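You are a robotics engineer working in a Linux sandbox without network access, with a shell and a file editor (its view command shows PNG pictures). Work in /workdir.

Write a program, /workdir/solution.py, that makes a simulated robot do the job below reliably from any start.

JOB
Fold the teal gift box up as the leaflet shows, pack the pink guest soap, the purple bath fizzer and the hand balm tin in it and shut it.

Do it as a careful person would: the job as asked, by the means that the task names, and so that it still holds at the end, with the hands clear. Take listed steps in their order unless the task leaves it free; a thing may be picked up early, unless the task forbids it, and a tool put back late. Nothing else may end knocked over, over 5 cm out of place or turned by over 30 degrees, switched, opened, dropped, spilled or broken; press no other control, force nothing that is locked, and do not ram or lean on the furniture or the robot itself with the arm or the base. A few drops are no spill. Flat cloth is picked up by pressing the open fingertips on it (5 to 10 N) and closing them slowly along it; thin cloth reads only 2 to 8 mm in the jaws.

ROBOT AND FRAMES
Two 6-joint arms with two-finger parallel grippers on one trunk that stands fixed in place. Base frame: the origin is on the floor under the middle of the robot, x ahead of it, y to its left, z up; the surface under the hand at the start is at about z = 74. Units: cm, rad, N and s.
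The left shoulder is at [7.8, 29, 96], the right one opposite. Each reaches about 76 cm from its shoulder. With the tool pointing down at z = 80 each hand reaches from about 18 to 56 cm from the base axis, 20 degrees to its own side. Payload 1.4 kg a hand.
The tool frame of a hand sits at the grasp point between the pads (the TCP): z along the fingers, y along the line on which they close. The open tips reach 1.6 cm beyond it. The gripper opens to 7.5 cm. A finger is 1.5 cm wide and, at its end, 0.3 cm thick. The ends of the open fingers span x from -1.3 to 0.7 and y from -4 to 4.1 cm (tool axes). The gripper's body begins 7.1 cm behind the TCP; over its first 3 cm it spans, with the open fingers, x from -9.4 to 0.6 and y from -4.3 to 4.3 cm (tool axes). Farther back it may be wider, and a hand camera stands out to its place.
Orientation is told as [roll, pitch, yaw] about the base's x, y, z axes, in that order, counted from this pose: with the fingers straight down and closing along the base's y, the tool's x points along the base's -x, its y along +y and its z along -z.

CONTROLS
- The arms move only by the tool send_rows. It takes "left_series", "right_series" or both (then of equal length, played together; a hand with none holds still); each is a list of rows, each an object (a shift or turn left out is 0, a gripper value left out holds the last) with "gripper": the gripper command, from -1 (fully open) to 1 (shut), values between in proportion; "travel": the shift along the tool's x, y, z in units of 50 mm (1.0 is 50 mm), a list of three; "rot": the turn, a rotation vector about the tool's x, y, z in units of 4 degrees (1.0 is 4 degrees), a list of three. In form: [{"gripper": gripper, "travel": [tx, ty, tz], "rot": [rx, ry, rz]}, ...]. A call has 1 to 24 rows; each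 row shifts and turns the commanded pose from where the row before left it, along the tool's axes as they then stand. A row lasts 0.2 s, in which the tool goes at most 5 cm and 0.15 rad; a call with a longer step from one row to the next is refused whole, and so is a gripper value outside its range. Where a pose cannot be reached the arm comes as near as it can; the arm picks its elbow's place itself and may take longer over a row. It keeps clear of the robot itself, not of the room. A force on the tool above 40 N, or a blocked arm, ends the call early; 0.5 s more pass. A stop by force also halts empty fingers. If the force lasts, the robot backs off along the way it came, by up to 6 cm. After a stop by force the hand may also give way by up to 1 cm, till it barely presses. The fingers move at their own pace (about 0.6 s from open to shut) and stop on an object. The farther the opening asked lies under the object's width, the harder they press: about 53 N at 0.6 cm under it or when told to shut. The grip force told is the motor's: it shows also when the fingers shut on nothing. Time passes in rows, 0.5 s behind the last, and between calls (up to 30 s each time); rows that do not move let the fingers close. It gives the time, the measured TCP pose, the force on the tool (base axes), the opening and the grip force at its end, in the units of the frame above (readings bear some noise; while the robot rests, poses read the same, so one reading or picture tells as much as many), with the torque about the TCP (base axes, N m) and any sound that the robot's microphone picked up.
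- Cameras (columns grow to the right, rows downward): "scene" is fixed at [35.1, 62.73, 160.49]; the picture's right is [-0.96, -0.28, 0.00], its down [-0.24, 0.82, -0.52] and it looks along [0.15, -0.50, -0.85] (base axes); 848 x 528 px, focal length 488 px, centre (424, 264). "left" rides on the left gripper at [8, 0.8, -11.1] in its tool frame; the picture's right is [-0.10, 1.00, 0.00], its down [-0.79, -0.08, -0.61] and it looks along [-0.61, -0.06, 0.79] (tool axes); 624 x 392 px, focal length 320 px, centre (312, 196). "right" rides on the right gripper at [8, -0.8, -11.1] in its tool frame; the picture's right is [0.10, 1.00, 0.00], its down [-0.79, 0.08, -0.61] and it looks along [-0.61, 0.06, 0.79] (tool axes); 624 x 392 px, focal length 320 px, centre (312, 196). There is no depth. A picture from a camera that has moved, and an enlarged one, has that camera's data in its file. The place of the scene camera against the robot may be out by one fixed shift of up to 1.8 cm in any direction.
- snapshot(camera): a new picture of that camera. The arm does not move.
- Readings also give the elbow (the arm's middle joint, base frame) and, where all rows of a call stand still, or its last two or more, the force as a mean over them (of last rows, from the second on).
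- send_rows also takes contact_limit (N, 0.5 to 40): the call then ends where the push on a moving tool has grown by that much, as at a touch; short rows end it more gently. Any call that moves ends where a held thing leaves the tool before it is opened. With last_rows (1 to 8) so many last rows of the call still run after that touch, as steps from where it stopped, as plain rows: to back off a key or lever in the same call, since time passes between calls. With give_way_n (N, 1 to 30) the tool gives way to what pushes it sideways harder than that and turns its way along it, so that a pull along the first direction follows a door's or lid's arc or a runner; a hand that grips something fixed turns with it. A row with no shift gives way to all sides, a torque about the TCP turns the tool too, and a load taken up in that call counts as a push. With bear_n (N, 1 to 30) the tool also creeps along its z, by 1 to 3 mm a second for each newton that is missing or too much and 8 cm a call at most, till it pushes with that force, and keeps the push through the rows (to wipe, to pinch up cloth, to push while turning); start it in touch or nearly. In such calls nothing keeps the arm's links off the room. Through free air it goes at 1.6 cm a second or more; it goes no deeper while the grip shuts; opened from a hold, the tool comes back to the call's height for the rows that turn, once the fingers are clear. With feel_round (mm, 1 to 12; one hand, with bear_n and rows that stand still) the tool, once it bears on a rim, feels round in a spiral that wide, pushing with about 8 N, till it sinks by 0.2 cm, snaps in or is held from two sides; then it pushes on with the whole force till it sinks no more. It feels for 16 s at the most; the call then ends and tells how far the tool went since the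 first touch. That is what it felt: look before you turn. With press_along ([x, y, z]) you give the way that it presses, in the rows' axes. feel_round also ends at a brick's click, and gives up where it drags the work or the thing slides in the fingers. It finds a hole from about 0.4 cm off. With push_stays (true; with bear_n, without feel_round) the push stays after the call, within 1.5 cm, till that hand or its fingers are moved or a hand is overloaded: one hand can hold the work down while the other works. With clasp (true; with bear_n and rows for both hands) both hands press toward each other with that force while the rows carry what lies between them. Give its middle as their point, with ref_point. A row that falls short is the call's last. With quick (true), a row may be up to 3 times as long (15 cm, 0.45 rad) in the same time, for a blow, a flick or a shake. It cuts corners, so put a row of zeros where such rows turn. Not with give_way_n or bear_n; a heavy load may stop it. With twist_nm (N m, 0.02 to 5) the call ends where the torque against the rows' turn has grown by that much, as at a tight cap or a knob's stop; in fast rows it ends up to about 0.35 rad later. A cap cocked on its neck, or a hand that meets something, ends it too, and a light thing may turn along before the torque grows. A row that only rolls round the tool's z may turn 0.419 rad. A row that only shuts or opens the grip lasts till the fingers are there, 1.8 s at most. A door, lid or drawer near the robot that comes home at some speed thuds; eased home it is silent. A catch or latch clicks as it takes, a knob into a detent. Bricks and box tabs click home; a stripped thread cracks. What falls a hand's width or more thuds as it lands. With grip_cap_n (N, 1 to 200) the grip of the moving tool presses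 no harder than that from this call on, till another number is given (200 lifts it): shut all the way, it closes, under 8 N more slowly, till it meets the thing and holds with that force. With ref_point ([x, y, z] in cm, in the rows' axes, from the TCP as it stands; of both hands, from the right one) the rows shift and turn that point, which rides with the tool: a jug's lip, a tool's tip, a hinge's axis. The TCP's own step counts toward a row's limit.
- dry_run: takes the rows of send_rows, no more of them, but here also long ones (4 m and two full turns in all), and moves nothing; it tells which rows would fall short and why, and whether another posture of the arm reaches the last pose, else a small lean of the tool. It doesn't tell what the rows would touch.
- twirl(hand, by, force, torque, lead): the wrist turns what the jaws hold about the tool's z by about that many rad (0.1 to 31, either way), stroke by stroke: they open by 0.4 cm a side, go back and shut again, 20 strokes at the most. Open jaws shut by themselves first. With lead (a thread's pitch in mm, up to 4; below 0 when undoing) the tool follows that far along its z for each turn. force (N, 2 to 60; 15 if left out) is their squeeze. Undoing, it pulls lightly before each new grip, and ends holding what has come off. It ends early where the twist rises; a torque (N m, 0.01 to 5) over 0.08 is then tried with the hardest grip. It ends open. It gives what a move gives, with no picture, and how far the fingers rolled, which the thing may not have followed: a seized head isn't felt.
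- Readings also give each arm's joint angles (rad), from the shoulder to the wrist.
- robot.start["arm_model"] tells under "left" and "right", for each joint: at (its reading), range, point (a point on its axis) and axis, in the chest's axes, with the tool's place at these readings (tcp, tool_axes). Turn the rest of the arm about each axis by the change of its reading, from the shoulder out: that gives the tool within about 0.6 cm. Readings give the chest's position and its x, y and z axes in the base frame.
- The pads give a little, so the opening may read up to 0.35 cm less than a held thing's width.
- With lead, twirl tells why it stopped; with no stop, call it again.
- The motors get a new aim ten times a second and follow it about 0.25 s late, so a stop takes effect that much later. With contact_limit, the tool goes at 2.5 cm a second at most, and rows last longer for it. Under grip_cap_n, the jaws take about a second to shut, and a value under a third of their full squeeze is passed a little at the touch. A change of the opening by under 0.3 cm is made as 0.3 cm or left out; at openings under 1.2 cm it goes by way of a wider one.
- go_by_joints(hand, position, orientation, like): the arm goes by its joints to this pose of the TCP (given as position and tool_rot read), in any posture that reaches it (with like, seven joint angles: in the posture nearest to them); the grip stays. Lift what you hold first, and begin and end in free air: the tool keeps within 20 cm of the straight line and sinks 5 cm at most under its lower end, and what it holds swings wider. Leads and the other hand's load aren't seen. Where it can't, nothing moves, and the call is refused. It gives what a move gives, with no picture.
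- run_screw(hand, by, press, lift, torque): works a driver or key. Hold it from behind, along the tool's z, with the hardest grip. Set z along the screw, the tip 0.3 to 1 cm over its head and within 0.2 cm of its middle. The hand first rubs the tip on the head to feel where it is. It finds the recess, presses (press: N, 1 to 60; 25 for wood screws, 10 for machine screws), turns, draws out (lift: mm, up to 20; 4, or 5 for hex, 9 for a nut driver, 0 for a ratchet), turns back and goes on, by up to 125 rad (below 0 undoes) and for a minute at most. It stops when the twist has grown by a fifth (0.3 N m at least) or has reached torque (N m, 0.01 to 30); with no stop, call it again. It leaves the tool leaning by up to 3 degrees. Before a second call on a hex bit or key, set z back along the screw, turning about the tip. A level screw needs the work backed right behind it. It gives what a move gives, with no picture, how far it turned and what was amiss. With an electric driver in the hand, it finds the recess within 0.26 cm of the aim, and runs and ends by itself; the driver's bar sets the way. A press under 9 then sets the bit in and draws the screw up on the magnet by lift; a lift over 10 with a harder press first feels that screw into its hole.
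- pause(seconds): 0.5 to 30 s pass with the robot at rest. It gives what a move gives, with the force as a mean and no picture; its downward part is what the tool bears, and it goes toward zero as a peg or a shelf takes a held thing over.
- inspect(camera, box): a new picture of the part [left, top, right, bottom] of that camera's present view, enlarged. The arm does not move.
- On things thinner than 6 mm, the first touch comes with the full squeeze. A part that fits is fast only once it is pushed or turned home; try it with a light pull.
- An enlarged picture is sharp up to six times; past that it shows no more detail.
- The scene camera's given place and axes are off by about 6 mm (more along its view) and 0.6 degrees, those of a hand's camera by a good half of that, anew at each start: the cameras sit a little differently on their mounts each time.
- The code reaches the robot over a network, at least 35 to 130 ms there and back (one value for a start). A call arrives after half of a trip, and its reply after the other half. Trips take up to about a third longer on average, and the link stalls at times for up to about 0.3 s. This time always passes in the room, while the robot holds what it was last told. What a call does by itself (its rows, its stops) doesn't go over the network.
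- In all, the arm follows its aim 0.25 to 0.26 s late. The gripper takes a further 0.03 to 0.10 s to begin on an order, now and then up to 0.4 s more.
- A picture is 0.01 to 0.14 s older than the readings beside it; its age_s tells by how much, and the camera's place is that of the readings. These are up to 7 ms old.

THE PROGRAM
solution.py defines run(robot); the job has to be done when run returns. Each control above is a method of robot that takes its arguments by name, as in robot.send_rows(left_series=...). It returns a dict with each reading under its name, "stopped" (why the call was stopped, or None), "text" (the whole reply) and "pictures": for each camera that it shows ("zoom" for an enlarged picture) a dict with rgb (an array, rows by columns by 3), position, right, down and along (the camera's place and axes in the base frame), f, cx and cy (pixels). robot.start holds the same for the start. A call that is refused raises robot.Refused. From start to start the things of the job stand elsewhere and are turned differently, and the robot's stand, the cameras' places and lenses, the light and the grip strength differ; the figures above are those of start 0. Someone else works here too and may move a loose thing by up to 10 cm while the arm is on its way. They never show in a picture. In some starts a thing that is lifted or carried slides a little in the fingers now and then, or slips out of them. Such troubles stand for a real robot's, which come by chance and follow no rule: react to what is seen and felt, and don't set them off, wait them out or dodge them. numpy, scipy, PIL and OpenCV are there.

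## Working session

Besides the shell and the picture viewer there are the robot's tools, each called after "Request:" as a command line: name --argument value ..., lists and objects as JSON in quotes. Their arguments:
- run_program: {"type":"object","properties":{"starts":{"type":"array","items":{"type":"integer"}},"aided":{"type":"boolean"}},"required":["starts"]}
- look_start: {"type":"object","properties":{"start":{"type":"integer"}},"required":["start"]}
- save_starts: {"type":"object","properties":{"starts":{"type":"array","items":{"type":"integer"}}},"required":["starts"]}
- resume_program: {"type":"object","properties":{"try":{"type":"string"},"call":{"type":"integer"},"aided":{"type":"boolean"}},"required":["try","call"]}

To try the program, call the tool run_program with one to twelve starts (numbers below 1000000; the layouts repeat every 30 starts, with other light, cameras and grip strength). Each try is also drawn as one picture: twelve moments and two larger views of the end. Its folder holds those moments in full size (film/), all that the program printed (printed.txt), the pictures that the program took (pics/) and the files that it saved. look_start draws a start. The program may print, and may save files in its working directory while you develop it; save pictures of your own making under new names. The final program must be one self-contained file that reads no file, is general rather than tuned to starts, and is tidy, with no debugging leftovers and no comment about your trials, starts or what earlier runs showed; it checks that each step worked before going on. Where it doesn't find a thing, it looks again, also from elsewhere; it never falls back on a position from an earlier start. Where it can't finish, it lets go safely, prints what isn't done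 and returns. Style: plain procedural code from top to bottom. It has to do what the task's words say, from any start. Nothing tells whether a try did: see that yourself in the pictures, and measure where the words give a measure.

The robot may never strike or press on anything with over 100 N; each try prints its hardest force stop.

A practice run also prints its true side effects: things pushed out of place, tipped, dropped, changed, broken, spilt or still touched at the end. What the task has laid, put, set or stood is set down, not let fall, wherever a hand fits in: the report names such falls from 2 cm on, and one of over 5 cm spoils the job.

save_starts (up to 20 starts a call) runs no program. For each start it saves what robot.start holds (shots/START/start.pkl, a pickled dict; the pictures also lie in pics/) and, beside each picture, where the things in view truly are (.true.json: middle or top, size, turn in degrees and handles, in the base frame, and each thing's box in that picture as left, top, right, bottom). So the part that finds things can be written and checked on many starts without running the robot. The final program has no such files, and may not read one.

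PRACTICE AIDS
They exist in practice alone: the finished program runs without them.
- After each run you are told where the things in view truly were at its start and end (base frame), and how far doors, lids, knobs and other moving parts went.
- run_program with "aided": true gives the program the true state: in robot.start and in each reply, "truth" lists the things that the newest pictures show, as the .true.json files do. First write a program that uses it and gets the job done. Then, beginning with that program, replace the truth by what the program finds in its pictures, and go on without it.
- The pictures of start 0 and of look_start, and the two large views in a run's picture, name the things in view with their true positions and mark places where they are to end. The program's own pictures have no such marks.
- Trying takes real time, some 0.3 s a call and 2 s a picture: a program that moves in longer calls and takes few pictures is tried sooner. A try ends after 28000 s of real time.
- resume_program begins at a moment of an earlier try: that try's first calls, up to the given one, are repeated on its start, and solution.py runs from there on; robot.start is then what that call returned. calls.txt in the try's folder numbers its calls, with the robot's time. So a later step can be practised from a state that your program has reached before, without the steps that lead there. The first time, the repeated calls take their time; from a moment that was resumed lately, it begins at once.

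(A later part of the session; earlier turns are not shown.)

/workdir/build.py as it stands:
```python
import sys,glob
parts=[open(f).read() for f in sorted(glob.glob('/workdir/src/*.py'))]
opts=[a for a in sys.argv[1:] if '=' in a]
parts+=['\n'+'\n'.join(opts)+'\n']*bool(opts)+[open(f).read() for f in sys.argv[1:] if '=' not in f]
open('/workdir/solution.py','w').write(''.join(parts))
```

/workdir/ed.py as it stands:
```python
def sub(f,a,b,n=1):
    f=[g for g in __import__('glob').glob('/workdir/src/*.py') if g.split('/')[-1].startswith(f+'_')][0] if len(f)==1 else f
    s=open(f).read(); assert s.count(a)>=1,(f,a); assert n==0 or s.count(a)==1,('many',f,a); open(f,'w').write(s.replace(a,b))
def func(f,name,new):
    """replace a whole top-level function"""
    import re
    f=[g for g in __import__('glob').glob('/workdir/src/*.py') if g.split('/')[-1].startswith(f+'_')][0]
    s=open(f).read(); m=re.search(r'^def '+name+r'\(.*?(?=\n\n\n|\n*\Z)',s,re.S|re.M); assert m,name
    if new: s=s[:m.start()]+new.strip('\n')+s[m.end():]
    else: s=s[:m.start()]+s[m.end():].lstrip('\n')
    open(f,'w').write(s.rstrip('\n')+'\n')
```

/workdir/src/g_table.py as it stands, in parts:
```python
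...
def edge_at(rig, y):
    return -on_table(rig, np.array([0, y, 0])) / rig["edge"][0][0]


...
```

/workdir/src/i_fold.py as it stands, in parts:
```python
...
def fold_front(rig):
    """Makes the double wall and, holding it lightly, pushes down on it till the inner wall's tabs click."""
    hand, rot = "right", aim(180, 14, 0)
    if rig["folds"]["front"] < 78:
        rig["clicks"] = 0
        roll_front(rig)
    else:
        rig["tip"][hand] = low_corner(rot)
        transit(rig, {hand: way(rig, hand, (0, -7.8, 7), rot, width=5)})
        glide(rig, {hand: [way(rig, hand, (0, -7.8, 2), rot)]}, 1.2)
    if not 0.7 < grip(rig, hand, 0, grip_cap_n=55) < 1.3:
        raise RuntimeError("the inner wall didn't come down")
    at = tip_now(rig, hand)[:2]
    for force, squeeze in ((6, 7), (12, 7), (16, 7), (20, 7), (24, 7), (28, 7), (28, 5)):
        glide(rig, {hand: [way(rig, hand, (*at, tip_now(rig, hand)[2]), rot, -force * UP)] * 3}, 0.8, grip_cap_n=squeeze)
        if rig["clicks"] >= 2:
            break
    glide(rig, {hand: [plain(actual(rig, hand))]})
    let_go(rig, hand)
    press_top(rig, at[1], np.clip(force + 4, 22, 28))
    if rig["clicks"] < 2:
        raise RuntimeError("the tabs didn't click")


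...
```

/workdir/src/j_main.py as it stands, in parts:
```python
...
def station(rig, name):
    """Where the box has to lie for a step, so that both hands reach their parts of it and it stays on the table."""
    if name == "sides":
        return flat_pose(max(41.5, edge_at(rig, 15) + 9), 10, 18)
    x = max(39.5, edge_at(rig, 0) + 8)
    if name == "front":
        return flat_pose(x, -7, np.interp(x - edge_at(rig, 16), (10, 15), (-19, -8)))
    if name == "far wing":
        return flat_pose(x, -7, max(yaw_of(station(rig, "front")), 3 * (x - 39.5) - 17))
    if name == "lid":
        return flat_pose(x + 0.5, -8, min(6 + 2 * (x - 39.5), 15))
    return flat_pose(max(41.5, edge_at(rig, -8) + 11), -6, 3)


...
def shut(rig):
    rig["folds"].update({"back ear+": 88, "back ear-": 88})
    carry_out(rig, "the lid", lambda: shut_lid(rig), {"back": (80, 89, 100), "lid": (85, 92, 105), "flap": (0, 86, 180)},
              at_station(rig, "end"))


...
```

View /workdir/a.png

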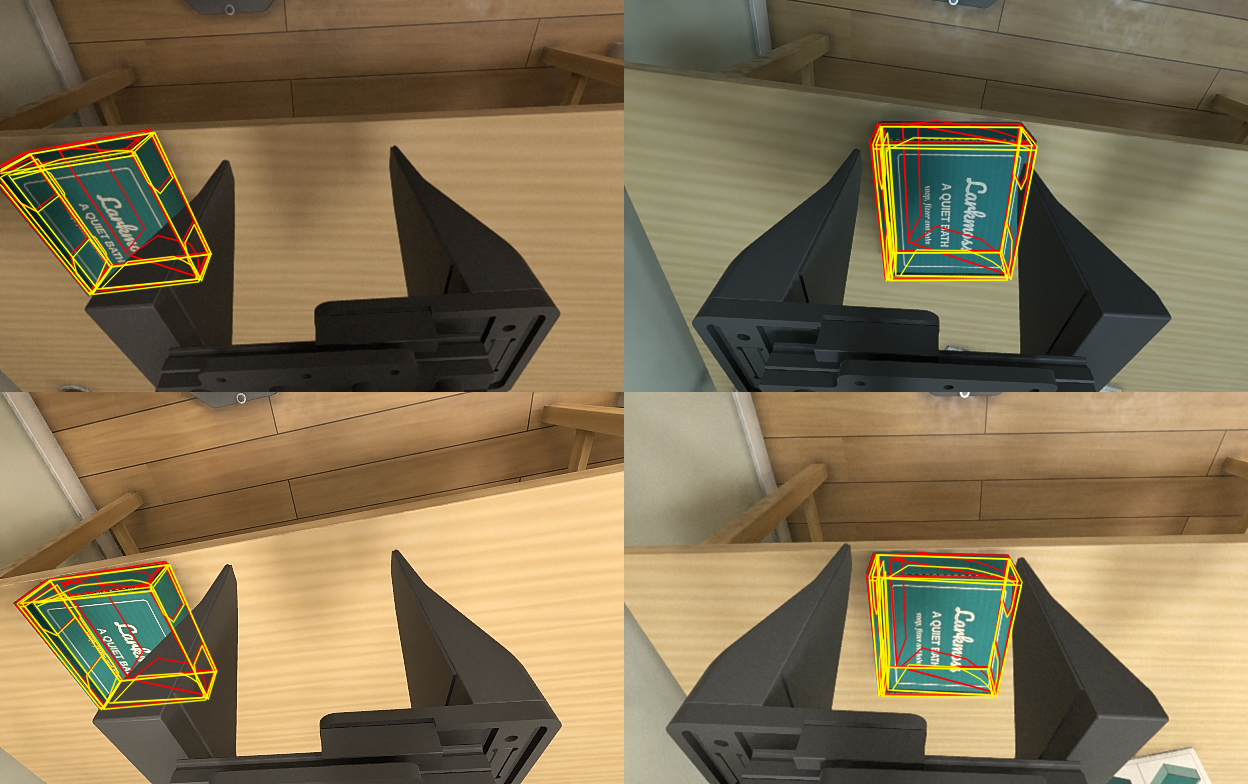

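```bash
cd /workdir && cat > /tmp/e.py <<'E'
from ed import *
sub('j','"lid": (85, 92, 105)','"lid": (85, 92, 180)')
sub('j','x = max(39.5, edge_at(rig, 0) + 8)','x = max(39.5, edge_at(rig, 0) + 8, min(edge_at(rig, 20) + 9.5, 43.5))')
sub('i','np.clip(force + 4, 22, 28)','np.clip(force + 4, 25, 28)')
E
PYTHONPATH=. python3 /tmp/e.py && python3 build.py harness.py && ./mockall.sh 1 3 15 2>&1 | tail -30; cat src/g_table.py src/h_things.py
```

```text
1: The box is folded, packed and shut. 3 pushes 4 strokes sim 856.
3: The box is folded, packed and shut. 3 pushes 3 strokes sim 834.
15: The box is folded, packed and shut. 8 pushes 9 strokes sim 940.
2.1 links tip_blank:12<carry_out:7 1 1:3.9
2.3 links fold_side:12<carry_out:7 1 1:0.2
2.3 links fold_side:13<carry_out:7 1 1:2.4
2.4 links fold_side:12<carry_out:7 2 3:0.3 15:0.4
2.4 links fold_side:13<carry_out:7 2 3:2.3 15:2.4
5.6 links transit:11<look:6 3 1:2.9 3:2.8 15:2.9


# ---------------------------------------------------------------- the table

HAND_POINTS = np.array([(9.7, y, z) for y in (-2.1, 2.1) for z in (-10.3, -13.8)]           # camera, body and wrist
                       + [(x, y, -7.1) for x in (-9.4, 0.6) for y in (-4.3, 4.3)] + [(-1, 0, -22), (-8, 0, -22)])


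def on_grid(image, points):
    rows, columns = (np.clip(np.round((points[..., k] - axis[0]) / GRID).astype(int), 0, len(axis) - 1)
                     for k, axis in enumerate((GRID_X, GRID_Y)))
    return image[rows, columns]


def strongest_line(steps, angles, low, high):
    """Direction of the normal, offset and strength of the line along which the steps add up the most."""
    lines = []
    for angle in angles:
        sums, bins = np.histogram(GROUND @ heading(angle), np.arange(low, high, GRID), weights=steps)
        sums = np.convolve(sums, (0.25, 0.5, 0.25), "same")
        lines.append((angle, bins[sums.argmax()] + GRID / 2, sums.max()))
    return max(lines, key=lambda line: line[2])


def map_table(rig, pictures):
    """Finds the table's near edge and right end, where bright wood begins, and the room that is free on it."""
    steps, views = np.zeros((2, *GROUND.shape[:2])), 0
    local = apply(inv(rig["box"]), GROUND).reshape(-1, 3)
    free = np.any([inside(local, panel["outline"]) for panel in PANELS.values()], axis=0).reshape(GROUND.shape[:2]).astype(np.uint8)
    for picture in pictures:
        wood = rig["wood"][picture["hand"]]
        masks = colour_masks(picture, wood)
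        layers = np.dstack([log_colours(picture)[..., 1] - wood[1], masks["table"], masks["card"]]).astype(np.float32)
        layers, seen = from_above(picture, picture["pose"], layers)
        light, table, card = layers[..., 0], seen & (layers[..., 1] > 0.5), seen & (layers[..., 2] > 0)
        usable = cv2.erode((seen & ~card & (light > -1.6)).astype(np.uint8), np.ones((5, 5), np.uint8)) > 0
        for k in (0, 1):
            rise = np.roll(light, -1, k) - np.roll(light, 1, k)
            steps[k] += np.clip(rise / 0.15 - 0.6, -0.6, 1) * (usable & np.roll(table & (light > -0.45), -2, k))
        views, free = views + usable, free | cv2.morphologyEx(table.astype(np.uint8), cv2.MORPH_OPEN, np.ones((5, 5), np.uint8))
    steps /= np.sqrt(np.maximum(views, 2))
    angle, edge, strength = strongest_line(steps[0], np.arange(-14, 14, 0.5), 16, rig["box"][0, 3])
    if strength < 20:
        angle, edge = 0, 20
    _, end, strength = strongest_line(steps[1], [angle + 90], -62, -38)
    rig["edge"] = heading(angle), edge
    free = cv2.morphologyEx(free, cv2.MORPH_CLOSE, cv2.getStructuringElement(cv2.MORPH_ELLIPSE, (19, 19)))
    free[on_table(rig, GROUND) < 28] = 1
    free[GROUND @ heading(angle + 90) < (end if strength > 12 else -44)] = 0
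    rig["room"] = cv2.distanceTransform(free, cv2.DIST_L2, 5) * GRID


def on_table(rig, points):
    """How far points lie beyond the table's near edge."""
    return points @ rig["edge"][0] - rig["edge"][1]


def edge_at(rig, y):
    return -on_table(rig, np.array([0, y, 0])) / rig["edge"][0][0]


def fits(rig, hand, T):
    """Whether the arm reaches a pose, with the hand clear of the table, of what stands round, and of the robot's stand."""
    points = apply(T, HAND_POINTS)
    low = points[points[:, 2] < 92]
    return (low[:, 2].min() > TABLE + 3 and low[:, 0].min() > 19.5 and on_grid(rig["room"], low).min() > 0
            and reaches(rig, hand, T))


def plan_stroke(rig, points, leans):
    """The hand and tool axes with which the shut fingertips can go along the points without digging in, or None."""
    for lean in leans:
        for hand in sorted(HANDS, key=lambda h: np.linalg.norm(points[:, :2].mean(0) - SHOULDER[h])):
            away = bearing(points[:, :2].mean(0) - SHOULDER[hand])
            if lean * (unit(points[-1] - points[0]) @ heading(away)) > 12:
                continue
            if np.linalg.norm(points[:, :2] - SHOULDER[hand], axis=1).max() > 54 + 0.35 * lean:
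                continue
            for roll in (0, 50, -50, 90, -90):
                rot = aim(away + 180 + roll, lean, away)
                if all(fits(rig, hand, tool_at(p, rot)) for p in points[[0, len(points) // 2, -1]]):
                    return hand, rot
    return None


def stroke(rig, hand, rot, points, press, drag):
    """Sets the shut fingertips down on the first point and draws them along the others."""
    tip = rig["tip"][hand] = low_corner(rot)
    make_room(rig, hand, SIDE[hand] * (SIDE[hand] * points[:, 1]).min())
    poses = [tool_at(p, rot, tip) for p in points]
    transit(rig, {hand: plain(raised(poses[0], 2), 0)})
    glide(rig, {hand: [plain(poses[0]), (poses[0], -press * UP, None)]
                + [(T, drag * unit(d) - press * UP, None) for T, d in zip(poses[1:], np.diff(points, axis=0))]}, 1.1)
    glide(rig, {hand: [plain(raised(actual(rig, hand), 1)), plain(raised(actual(rig, hand), 5))]})


# ---------------------------------------------------------------- pushing the flat blank about

def make_pushes():
    """Pushes on the blank's edges: the fingertip's way, and how the blank moves, both in the box frame."""
    edges = [((14.8, v), 0) for v in (-10.3, -5, 0, 5.6, 10.3)] + [((13.6, v), 0) for v in (20.5, 24.8)]
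    edges += [((9.1, -17.3), -3), ((8.1, 31), 14), ((1.8, -19.3), -90), ((5.3, -19.6), -90), ((12, -13.85), -90),
              ((1.8, 33.25), 90), ((5.5, 33.25), 90), ((11.5, 27.2), 67)]
    ways, moves = [], []
    for (u, v), out in edges + [((-u, v), 180 - out) for (u, v), out in edges]:
        force, touch = -heading(out), np.array([u, v, 0]) + 0.5 * heading(out)
        spin = cross(touch - MIDDLE, force) / 15 ** 2 + 1e-6 * UP
        pivot = MIDDLE + cross(spin, force) / (spin @ spin)
        spin /= np.linalg.norm(cross(spin, touch - pivot))
        for length in (2.5, 4.5, 7, 10, 14, 19):
            poses = [about(pivot, spin * s) for s in np.linspace(0, length, 5)]
            ways.append([touch - 2 * force] + [apply(T, touch) for T in poses])
            moves.append(poses[-1])
    return np.array(ways), np.array(moves)


PUSH_WAYS, PUSH_MOVES = make_pushes()


def misplacement(boxes, goal):
    """How far boxes are from a goal, in units of what will do."""
    off = inv(goal) @ boxes
    return np.sqrt((off[..., 0, 3] / 1.8) ** 2 + (off[..., 1, 3] / 4) ** 2
                   + (np.degrees(np.arctan2(off[..., 1, 0], off[..., 0, 0])) / 8) ** 2)


def rank_pushes(rig, goal):
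    """The pushes that the blank allows now, by how good the best series of pushes is that begins with them."""
    outline = np.c_[RIM["at"][~RIM["crease"]][::8], np.ones((~RIM["crease"]).sum())[::8]]
    room = np.minimum(rig["room"], np.linalg.norm(GROUND[..., :2], axis=-1) - 10)
    for thing in rig["things"].values():
        room = np.minimum(room, np.linalg.norm(GROUND - thing[:3, 3], axis=-1) - 4.5)

    def hazard(boxes):
        near = on_grid(room, np.einsum("nij,kj->nki", boxes, outline)).min(1)
        return np.maximum(2.5 - near, 0) + 2 * np.maximum(7 - on_table(rig, boxes[:, :3] @ np.r_[MIDDLE, 1]), 0)

    boxes, costs, firsts = rig["box"][None], np.zeros(1), None
    best = np.full(len(PUSH_MOVES), np.inf)
    for _ in range(7):
        ways = np.einsum("nij,pkj->npki", boxes[:, :3, :3], PUSH_WAYS[:, ::5]) + boxes[:, None, None, :3, 3]
        far = np.min([np.linalg.norm(ways[..., :2] - s, axis=-1) for s in SHOULDER.values()], axis=0)
        able = ((on_table(rig, ways) > 2) & (on_grid(room, ways) > 1.5) & (ways[..., 0] > 25) & (far < (62, 55))).all(-1)
        old, push = np.nonzero(able)
        boxes, firsts = boxes[old] @ PUSH_MOVES[push], push if firsts is None else firsts[old]
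        left = np.maximum(misplacement(boxes, goal), 0.6)
        costs = costs[old] + 0.6 + 0.08 * left
        keep = np.argsort(costs + 2 * left)[:3000]
        boxes, firsts, left, costs = boxes[keep], firsts[keep], left[keep], costs[keep] + 4 * hazard(boxes[keep])
        np.minimum.at(best, firsts, costs + 2 * left)
        keep = np.argsort(costs + 2 * left)[:250]
        boxes, firsts, costs = boxes[keep], firsts[keep], costs[keep]
    return np.argsort(best)[:np.isfinite(best).sum()]


def push_once(rig, goal):
    for push in rank_pushes(rig, goal)[:25]:
        points = apply(rig["box"], PUSH_WAYS[push]) - 0.15 * UP
        plan = plan_stroke(rig, points, (8, 22, 34, 45))
        if plan:
            stroke(rig, *plan, points, 2.5, 2.3)
            rig["box"] = rig["box"] @ PUSH_MOVES[push]
            return
    raise RuntimeError("no edge of the blank can be reached")


def push_blank(rig, goal):
    for count in range(20):
        if misplacement(rig["box"], goal) < 1 + 0.02 * count:
            return
        carry_out(rig, "pushing the blank", lambda: push_once(rig, goal), {})
    raise RuntimeError("the blank didn't come to its place")


# ---------------------------------------------------------------- the things to pack

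def ring(radius):
    return [radius * heading(angle)[:2] for angle in range(0, 360, 20)]


def solid(outline, heights):
    return np.array([(*point, z) for point in outline for z in heights])


# shape: the part that has the thing's colour; size: its length and width; slot: its place in the box
THINGS = {"soap": {"shape": solid(both_halves([(3.8, -2.4), (3.8, 2.4)]), (1.2, 2.4)), "size": (7.8, 5.0), "slot": (-0.3, 3.6)},
          "fizzer": {"shape": solid(ring(2.35), (0.6, 2.2)), "size": (4.8, 4.8), "slot": (-5.6, -2.9)},
          "tin": {"shape": solid(ring(2.15), (2.0,)), "size": (5.2, 5.2), "slot": (5.3, -2.8)}}


def find_thing(rig, picture, name):
    """The thing's pose in a picture, and how many pixels bear it out; None if it doesn't show."""
    masks, shape = colour_masks(picture, rig["wood"][picture["hand"]]), THINGS[name]["shape"]
    own = cv2.morphologyEx(masks[name].astype(np.uint8), cv2.MORPH_CLOSE, np.ones((3, 3), np.uint8))
    if name == "soap":
        own[cv2.dilate(masks["fizzer"].astype(np.uint8), np.ones((11, 11), np.uint8)) > 0] = 0
    votes = np.where(own > 0, 1, -1 * (masks["table"] | masks["card"])).astype(np.int8)
    above, seen = from_above(picture, picture["pose"], own.astype(np.float32), 2.0)
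    above = cv2.blur(above * (seen & (GROUND[..., 0] < 76) & (on_table(rig, GROUND) > -2)), (13, 13))
    if above.max() < 0.08:
        return None

    def covering(x):
        return silhouette(picture, [apply(flat_pose(*x), shape)])

    def score(x):
        return cv2.sumElems(votes * covering(x).view(np.int8))[0]

    at = GROUND[np.unravel_index(above.argmax(), above.shape)][:2]
    yaws = range(0, 180, 30) if name == "soap" else [0]
    x, best = max((climb(score, (*at, yaw), (1.2, 1.2, 16 * (name == "soap")), 5) for yaw in yaws), key=lambda fit: fit[1])
    return (flat_pose(*x), best) if best > max(60, 0.25 * covering(x).sum()) else None


def has_moved(rig, name, T):
    return np.linalg.norm(T[:2, 3] - rig["things"][name][:2, 3]) > 2.5


def find_things(rig, names):
    """Looks for things from one place after another, till each has been seen."""
    missing = set(names)
    last = np.clip(np.mean([T[1, 3] for name, T in rig["things"].items() if name in names] or -20), -38, -8)
    for hand, x, y in (("right", 25, last), ("right", 32, -8), ("right", 36, -32), ("left", 32, 12), ("left", 26, 34)):
        make_room(rig, hand, y)
        transit(rig, {hand: lookout(rig, hand, x, y)})
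        picture = take(rig, hand)
        for name in THINGS:
            found = find_thing(rig, picture, name)
            if found:
                missing.discard(name)
                if name not in rig["things"] or has_moved(rig, name, found[0]):
                    rig["things"][name] = found[0]
        if not missing:
            return
    raise RuntimeError(f"not found: {', '.join(sorted(missing))}")


def gap_to_things(rig, name, points):
    """The least distance of points from the things other than the named one."""
    gaps = [np.inf]
    for other_name, T in rig["things"].items():
        if other_name != name:
            local, half = np.abs(apply(inv(T), points)[:, :2]), np.array(THINGS[other_name]["size"]) / 2
            radius = 0.5 if other_name == "soap" else half[0]
            gaps.append(np.linalg.norm(np.maximum(local - half + radius, 0), axis=1).min() - radius)
    return min(gaps)


def fingers_fit(rig, name, T, width):
    """Whether the fingers, opened so far, are clear of the other things and of the box's walls."""
    points = apply(T, [(x, s * (width / 2 + 0.3), 1.6 - up) for s in (-1, 1) for up in range(5) for x in (0.6, -0.5 - 0.9 * up)])
    poses = panel_poses(rig["folds"])
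    walls = np.concatenate([apply(rig["box"] @ P, RIM["at"][RIM["panel"] == k]) for k, P in enumerate(poses.values())])
    gaps = np.linalg.norm(walls[walls[:, 2] > TABLE + 1.5, None, :2] - points[points[:, 2] < TABLE + 5.8, :2], axis=-1)
    return gap_to_things(rig, name, points[points[:, 2] < TABLE + 2.8]) > 0.5 and gaps.min(initial=9) > 0.6


def grasps(rig, name, leans):
    """The right hand's poses that can take a thing, the handiest first: a few for each lean."""
    thing, poses = rig["things"][name], []
    easy = 180 + bearing(thing[:2, 3] - SHOULDER["right"]) / 2
    faces = yaw_of(thing) + np.array([0, 180]) if name == "soap" else easy + np.arange(-100, 101, 20)
    for lean in leans:
        tools = (tool_at(thing[:3, 3] + (0.6 + abs(lean) / 150) * UP - lean / 80 * heading(face), aim(face, lean, face + 180))
                 for face in sorted(faces, key=lambda f: abs(wrap(f - easy))))
        able = (T for T in tools if fingers_fit(rig, name, T, 7.5) and fits(rig, "right", T) and reaches(rig, "right", raised(T, 7)))
        poses += [T for _, T in zip(range(2), able)]
    return poses


def plan_carry(rig, name, places, leans):
    """The hand's poses for taking a thing and for setting it down on the first of the places that will do, or None."""
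    thing, (length, width) = rig["things"][name], THINGS[name]["size"]
    outline = solid(both_halves([(length / 2, v * width / 2) for v in (-1, 0, 1)]) + [(0, width / 2), (0, -width / 2)]
                    if name == "soap" else ring(width / 2), (0,))
    poses = grasps(rig, name, leans)
    for at, face in places:
        for T in poses:
            move = pose(None, at - thing[:3, 3]) @ about(thing[:3, 3], UP * np.radians(face - yaw_of(T)))
            if (gap_to_things(rig, name, apply(move @ thing, outline)) > 0.5 and fingers_fit(rig, name, move @ T, width + 1)
                    and fits(rig, "right", move @ T) and reaches(rig, "right", raised(move @ T, 7))):
                return T, move @ T
    return None


def draw_nearer(rig, name):
    """Slides a thing that can't be taken where it lies, with the fingertips on its top."""
    at = rig["things"][name][:3, 3]
    best = bearing(np.array([40, -30]) - at[:2])
    for length in (10, 6):
        for direction in best + np.array([0, -25, 25, -50, 50, -80, 80, -120, 120]):
            track = at + np.linspace(0, length, 4)[:, None] * heading(direction)
            if rig["folds"]["front"] > 45 and (np.abs(apply(inv(rig["box"]), track[-1])[:2]) < (17, 15.5)).all():
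                continue
            if gap_to_things(rig, name, track[1:]) > THINGS[name]["size"][0] / 2 + 0.5 and on_table(rig, track[-1]) > 5:
                points = track + 0.4 * heading(direction) + THINGS[name]["shape"][:, 2].max() * UP
                plan = plan_stroke(rig, points, (8, 25, -15, 40, -28, 52, 62))
                if plan:
                    stroke(rig, *plan, points, 4, 2.5)
                    return
    raise RuntimeError(f"the {name} can't be reached")


def approach(rig, name, places, leans):
    """Brings the hand over a thing and looks again from there. Gives the plan for carrying it, or None."""
    hand = "right"
    rig["tip"][hand] = TIP
    plan = plan_carry(rig, name, places, leans)
    for _ in range(3):
        at = rig["things"][name][:3, 3]
        over = tool_at((max(at[0], 30), at[1], TABLE + 9), aim(180 + bearing(at[:2] - SHOULDER[hand]), 10, 0))
        view = plain(raised(plan[0], 5), 7.5) if plan else within_reach(rig, hand, over)
        make_room(rig, hand, max(at[1], plan[1][1, 3]) if plan else at[1])
        transit(rig, {hand: view})
        found = find_thing(rig, take(rig, hand), name)
        if not found:
            break
        moved, rig["things"][name] = has_moved(rig, name, found[0]), found[0]
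        plan = plan_carry(rig, name, places, leans)
        if not moved:
            return plan
    raise RuntimeError("it isn't where it was")


def carry(rig, name, A, B, height):
    """Takes a thing with the hand at A and sets it down with the hand at B."""
    hand, width = "right", THINGS[name]["size"][1]
    if rows_between(actual(rig, hand), A, 9, 0.5) > 1:
        make_room(rig, hand, max(A[1, 3], B[1, 3]))
        transit(rig, {hand: plain(raised(A, 5), 7.5)})
    glide(rig, {hand: [plain(raised(A, 3.5)), plain(A)]}, 1.5)
    if abs(grip(rig, hand, 0, grip_cap_n=15) - width + 0.1) > 0.6:
        raise RuntimeError("it isn't in the fingers")
    glide(rig, {hand: [plain(raised(A, height)), plain(raised(B, height))]}, 2.5)
    glide(rig, {hand: [plain(B), (B, -1.5 * UP, None)]}, 1.3)
    if actual(rig, hand)[2, 3] > B[2, 3] + 1.6:
        glide(rig, {hand: [plain(raised(B, height)), plain(raised(A, height)), plain(A)]}, 2)
        raise RuntimeError("something is in its place")
    grip(rig, hand, width + 1)
    glide(rig, {hand: [plain(raised(B, height + 1))]}, 2)
    rig["things"][name] = B @ inv(A) @ rig["things"][name]


def move_thing(rig, name, arrived, places, leans, height):
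    """Carries a thing to one of the places, or first draws it nearer, until it is seen to have arrived."""
    for _ in range(7):
        if arrived(rig["things"][name]):
            return
        try:
            plan = approach(rig, name, places(), leans)
            if plan:
                carry(rig, name, *plan, height)
            else:
                draw_nearer(rig, name)
        except RuntimeError as error:
            print(f"Trouble with the {name}: {error}.")
            stand_clear(rig)
            look(rig, {})
        find_things(rig, [name])
    if not arrived(rig["things"][name]):
        raise RuntimeError(f"the {name} didn't get to its place")


def free_spots(rig, name):
    """Places on the right of the table where a thing is out of the way and easy to take, the best first."""
    spots = GROUND[::4, ::4].reshape(-1, 3)
    spots = spots[(spots[:, 1] < -29) & (spots[:, 0] > 31) & (on_table(rig, spots) > 6) & (on_grid(rig["room"], spots) > 6)
                  & (np.linalg.norm(spots[:, :2] - SHOULDER["right"], axis=1) < 53)]
    spots = [spot for spot in spots if gap_to_things(rig, name, spot[None]) > THINGS[name]["size"][0] / 2 + 2.2]
    return [(spot, 180) for spot in sorted(spots, key=lambda s: abs(s[1] + 37) + 0.1 * abs(s[0] - 36))[:25]]


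def clear_table(rig):
    """Sets the things aside, the nearest first, to make room for folding."""
    def aside(T):
        return T[1, 3] < -28.5 and (T[1, 3] < -32 or not free_spots(rig, name) or free_spots(rig, name)[0][0][1] > -34)

    find_things(rig, THINGS)
    for name in sorted(THINGS, key=lambda n: np.linalg.norm(rig["things"][n][:2, 3] - SHOULDER["right"])):
        move_thing(rig, name, aside, lambda: free_spots(rig, name), (12, 0, 22, -15, 31, 39, -25), 3.5)


def in_box(rig, T):
    return (np.abs(apply(inv(rig["box"]), T[:3, 3])[:2]) < (7.5, 6)).all()


def slots(rig, name):
    """Places in the box, from the thing's own outward."""
    own = np.array(THINGS[name]["slot"])
    reach = (8.2 - THINGS[name]["size"][0] / 2) * np.linspace(-1, 1, 7)
    spots = sorted([own] + [np.array([u, v]) for u in reach for v in (-3, -1, 1, 3.6)], key=lambda s: np.linalg.norm(s - own))
    return [(apply(rig["box"], (*spot, THICK)), yaw_of(rig["box"]) + 180) for spot in spots]


def pack(rig):
    find_things(rig, THINGS)
    for name in THINGS:
        move_thing(rig, name, lambda T: in_box(rig, T), lambda: slots(rig, name), (15, 5, 22), 7)
    look(rig, {})
```

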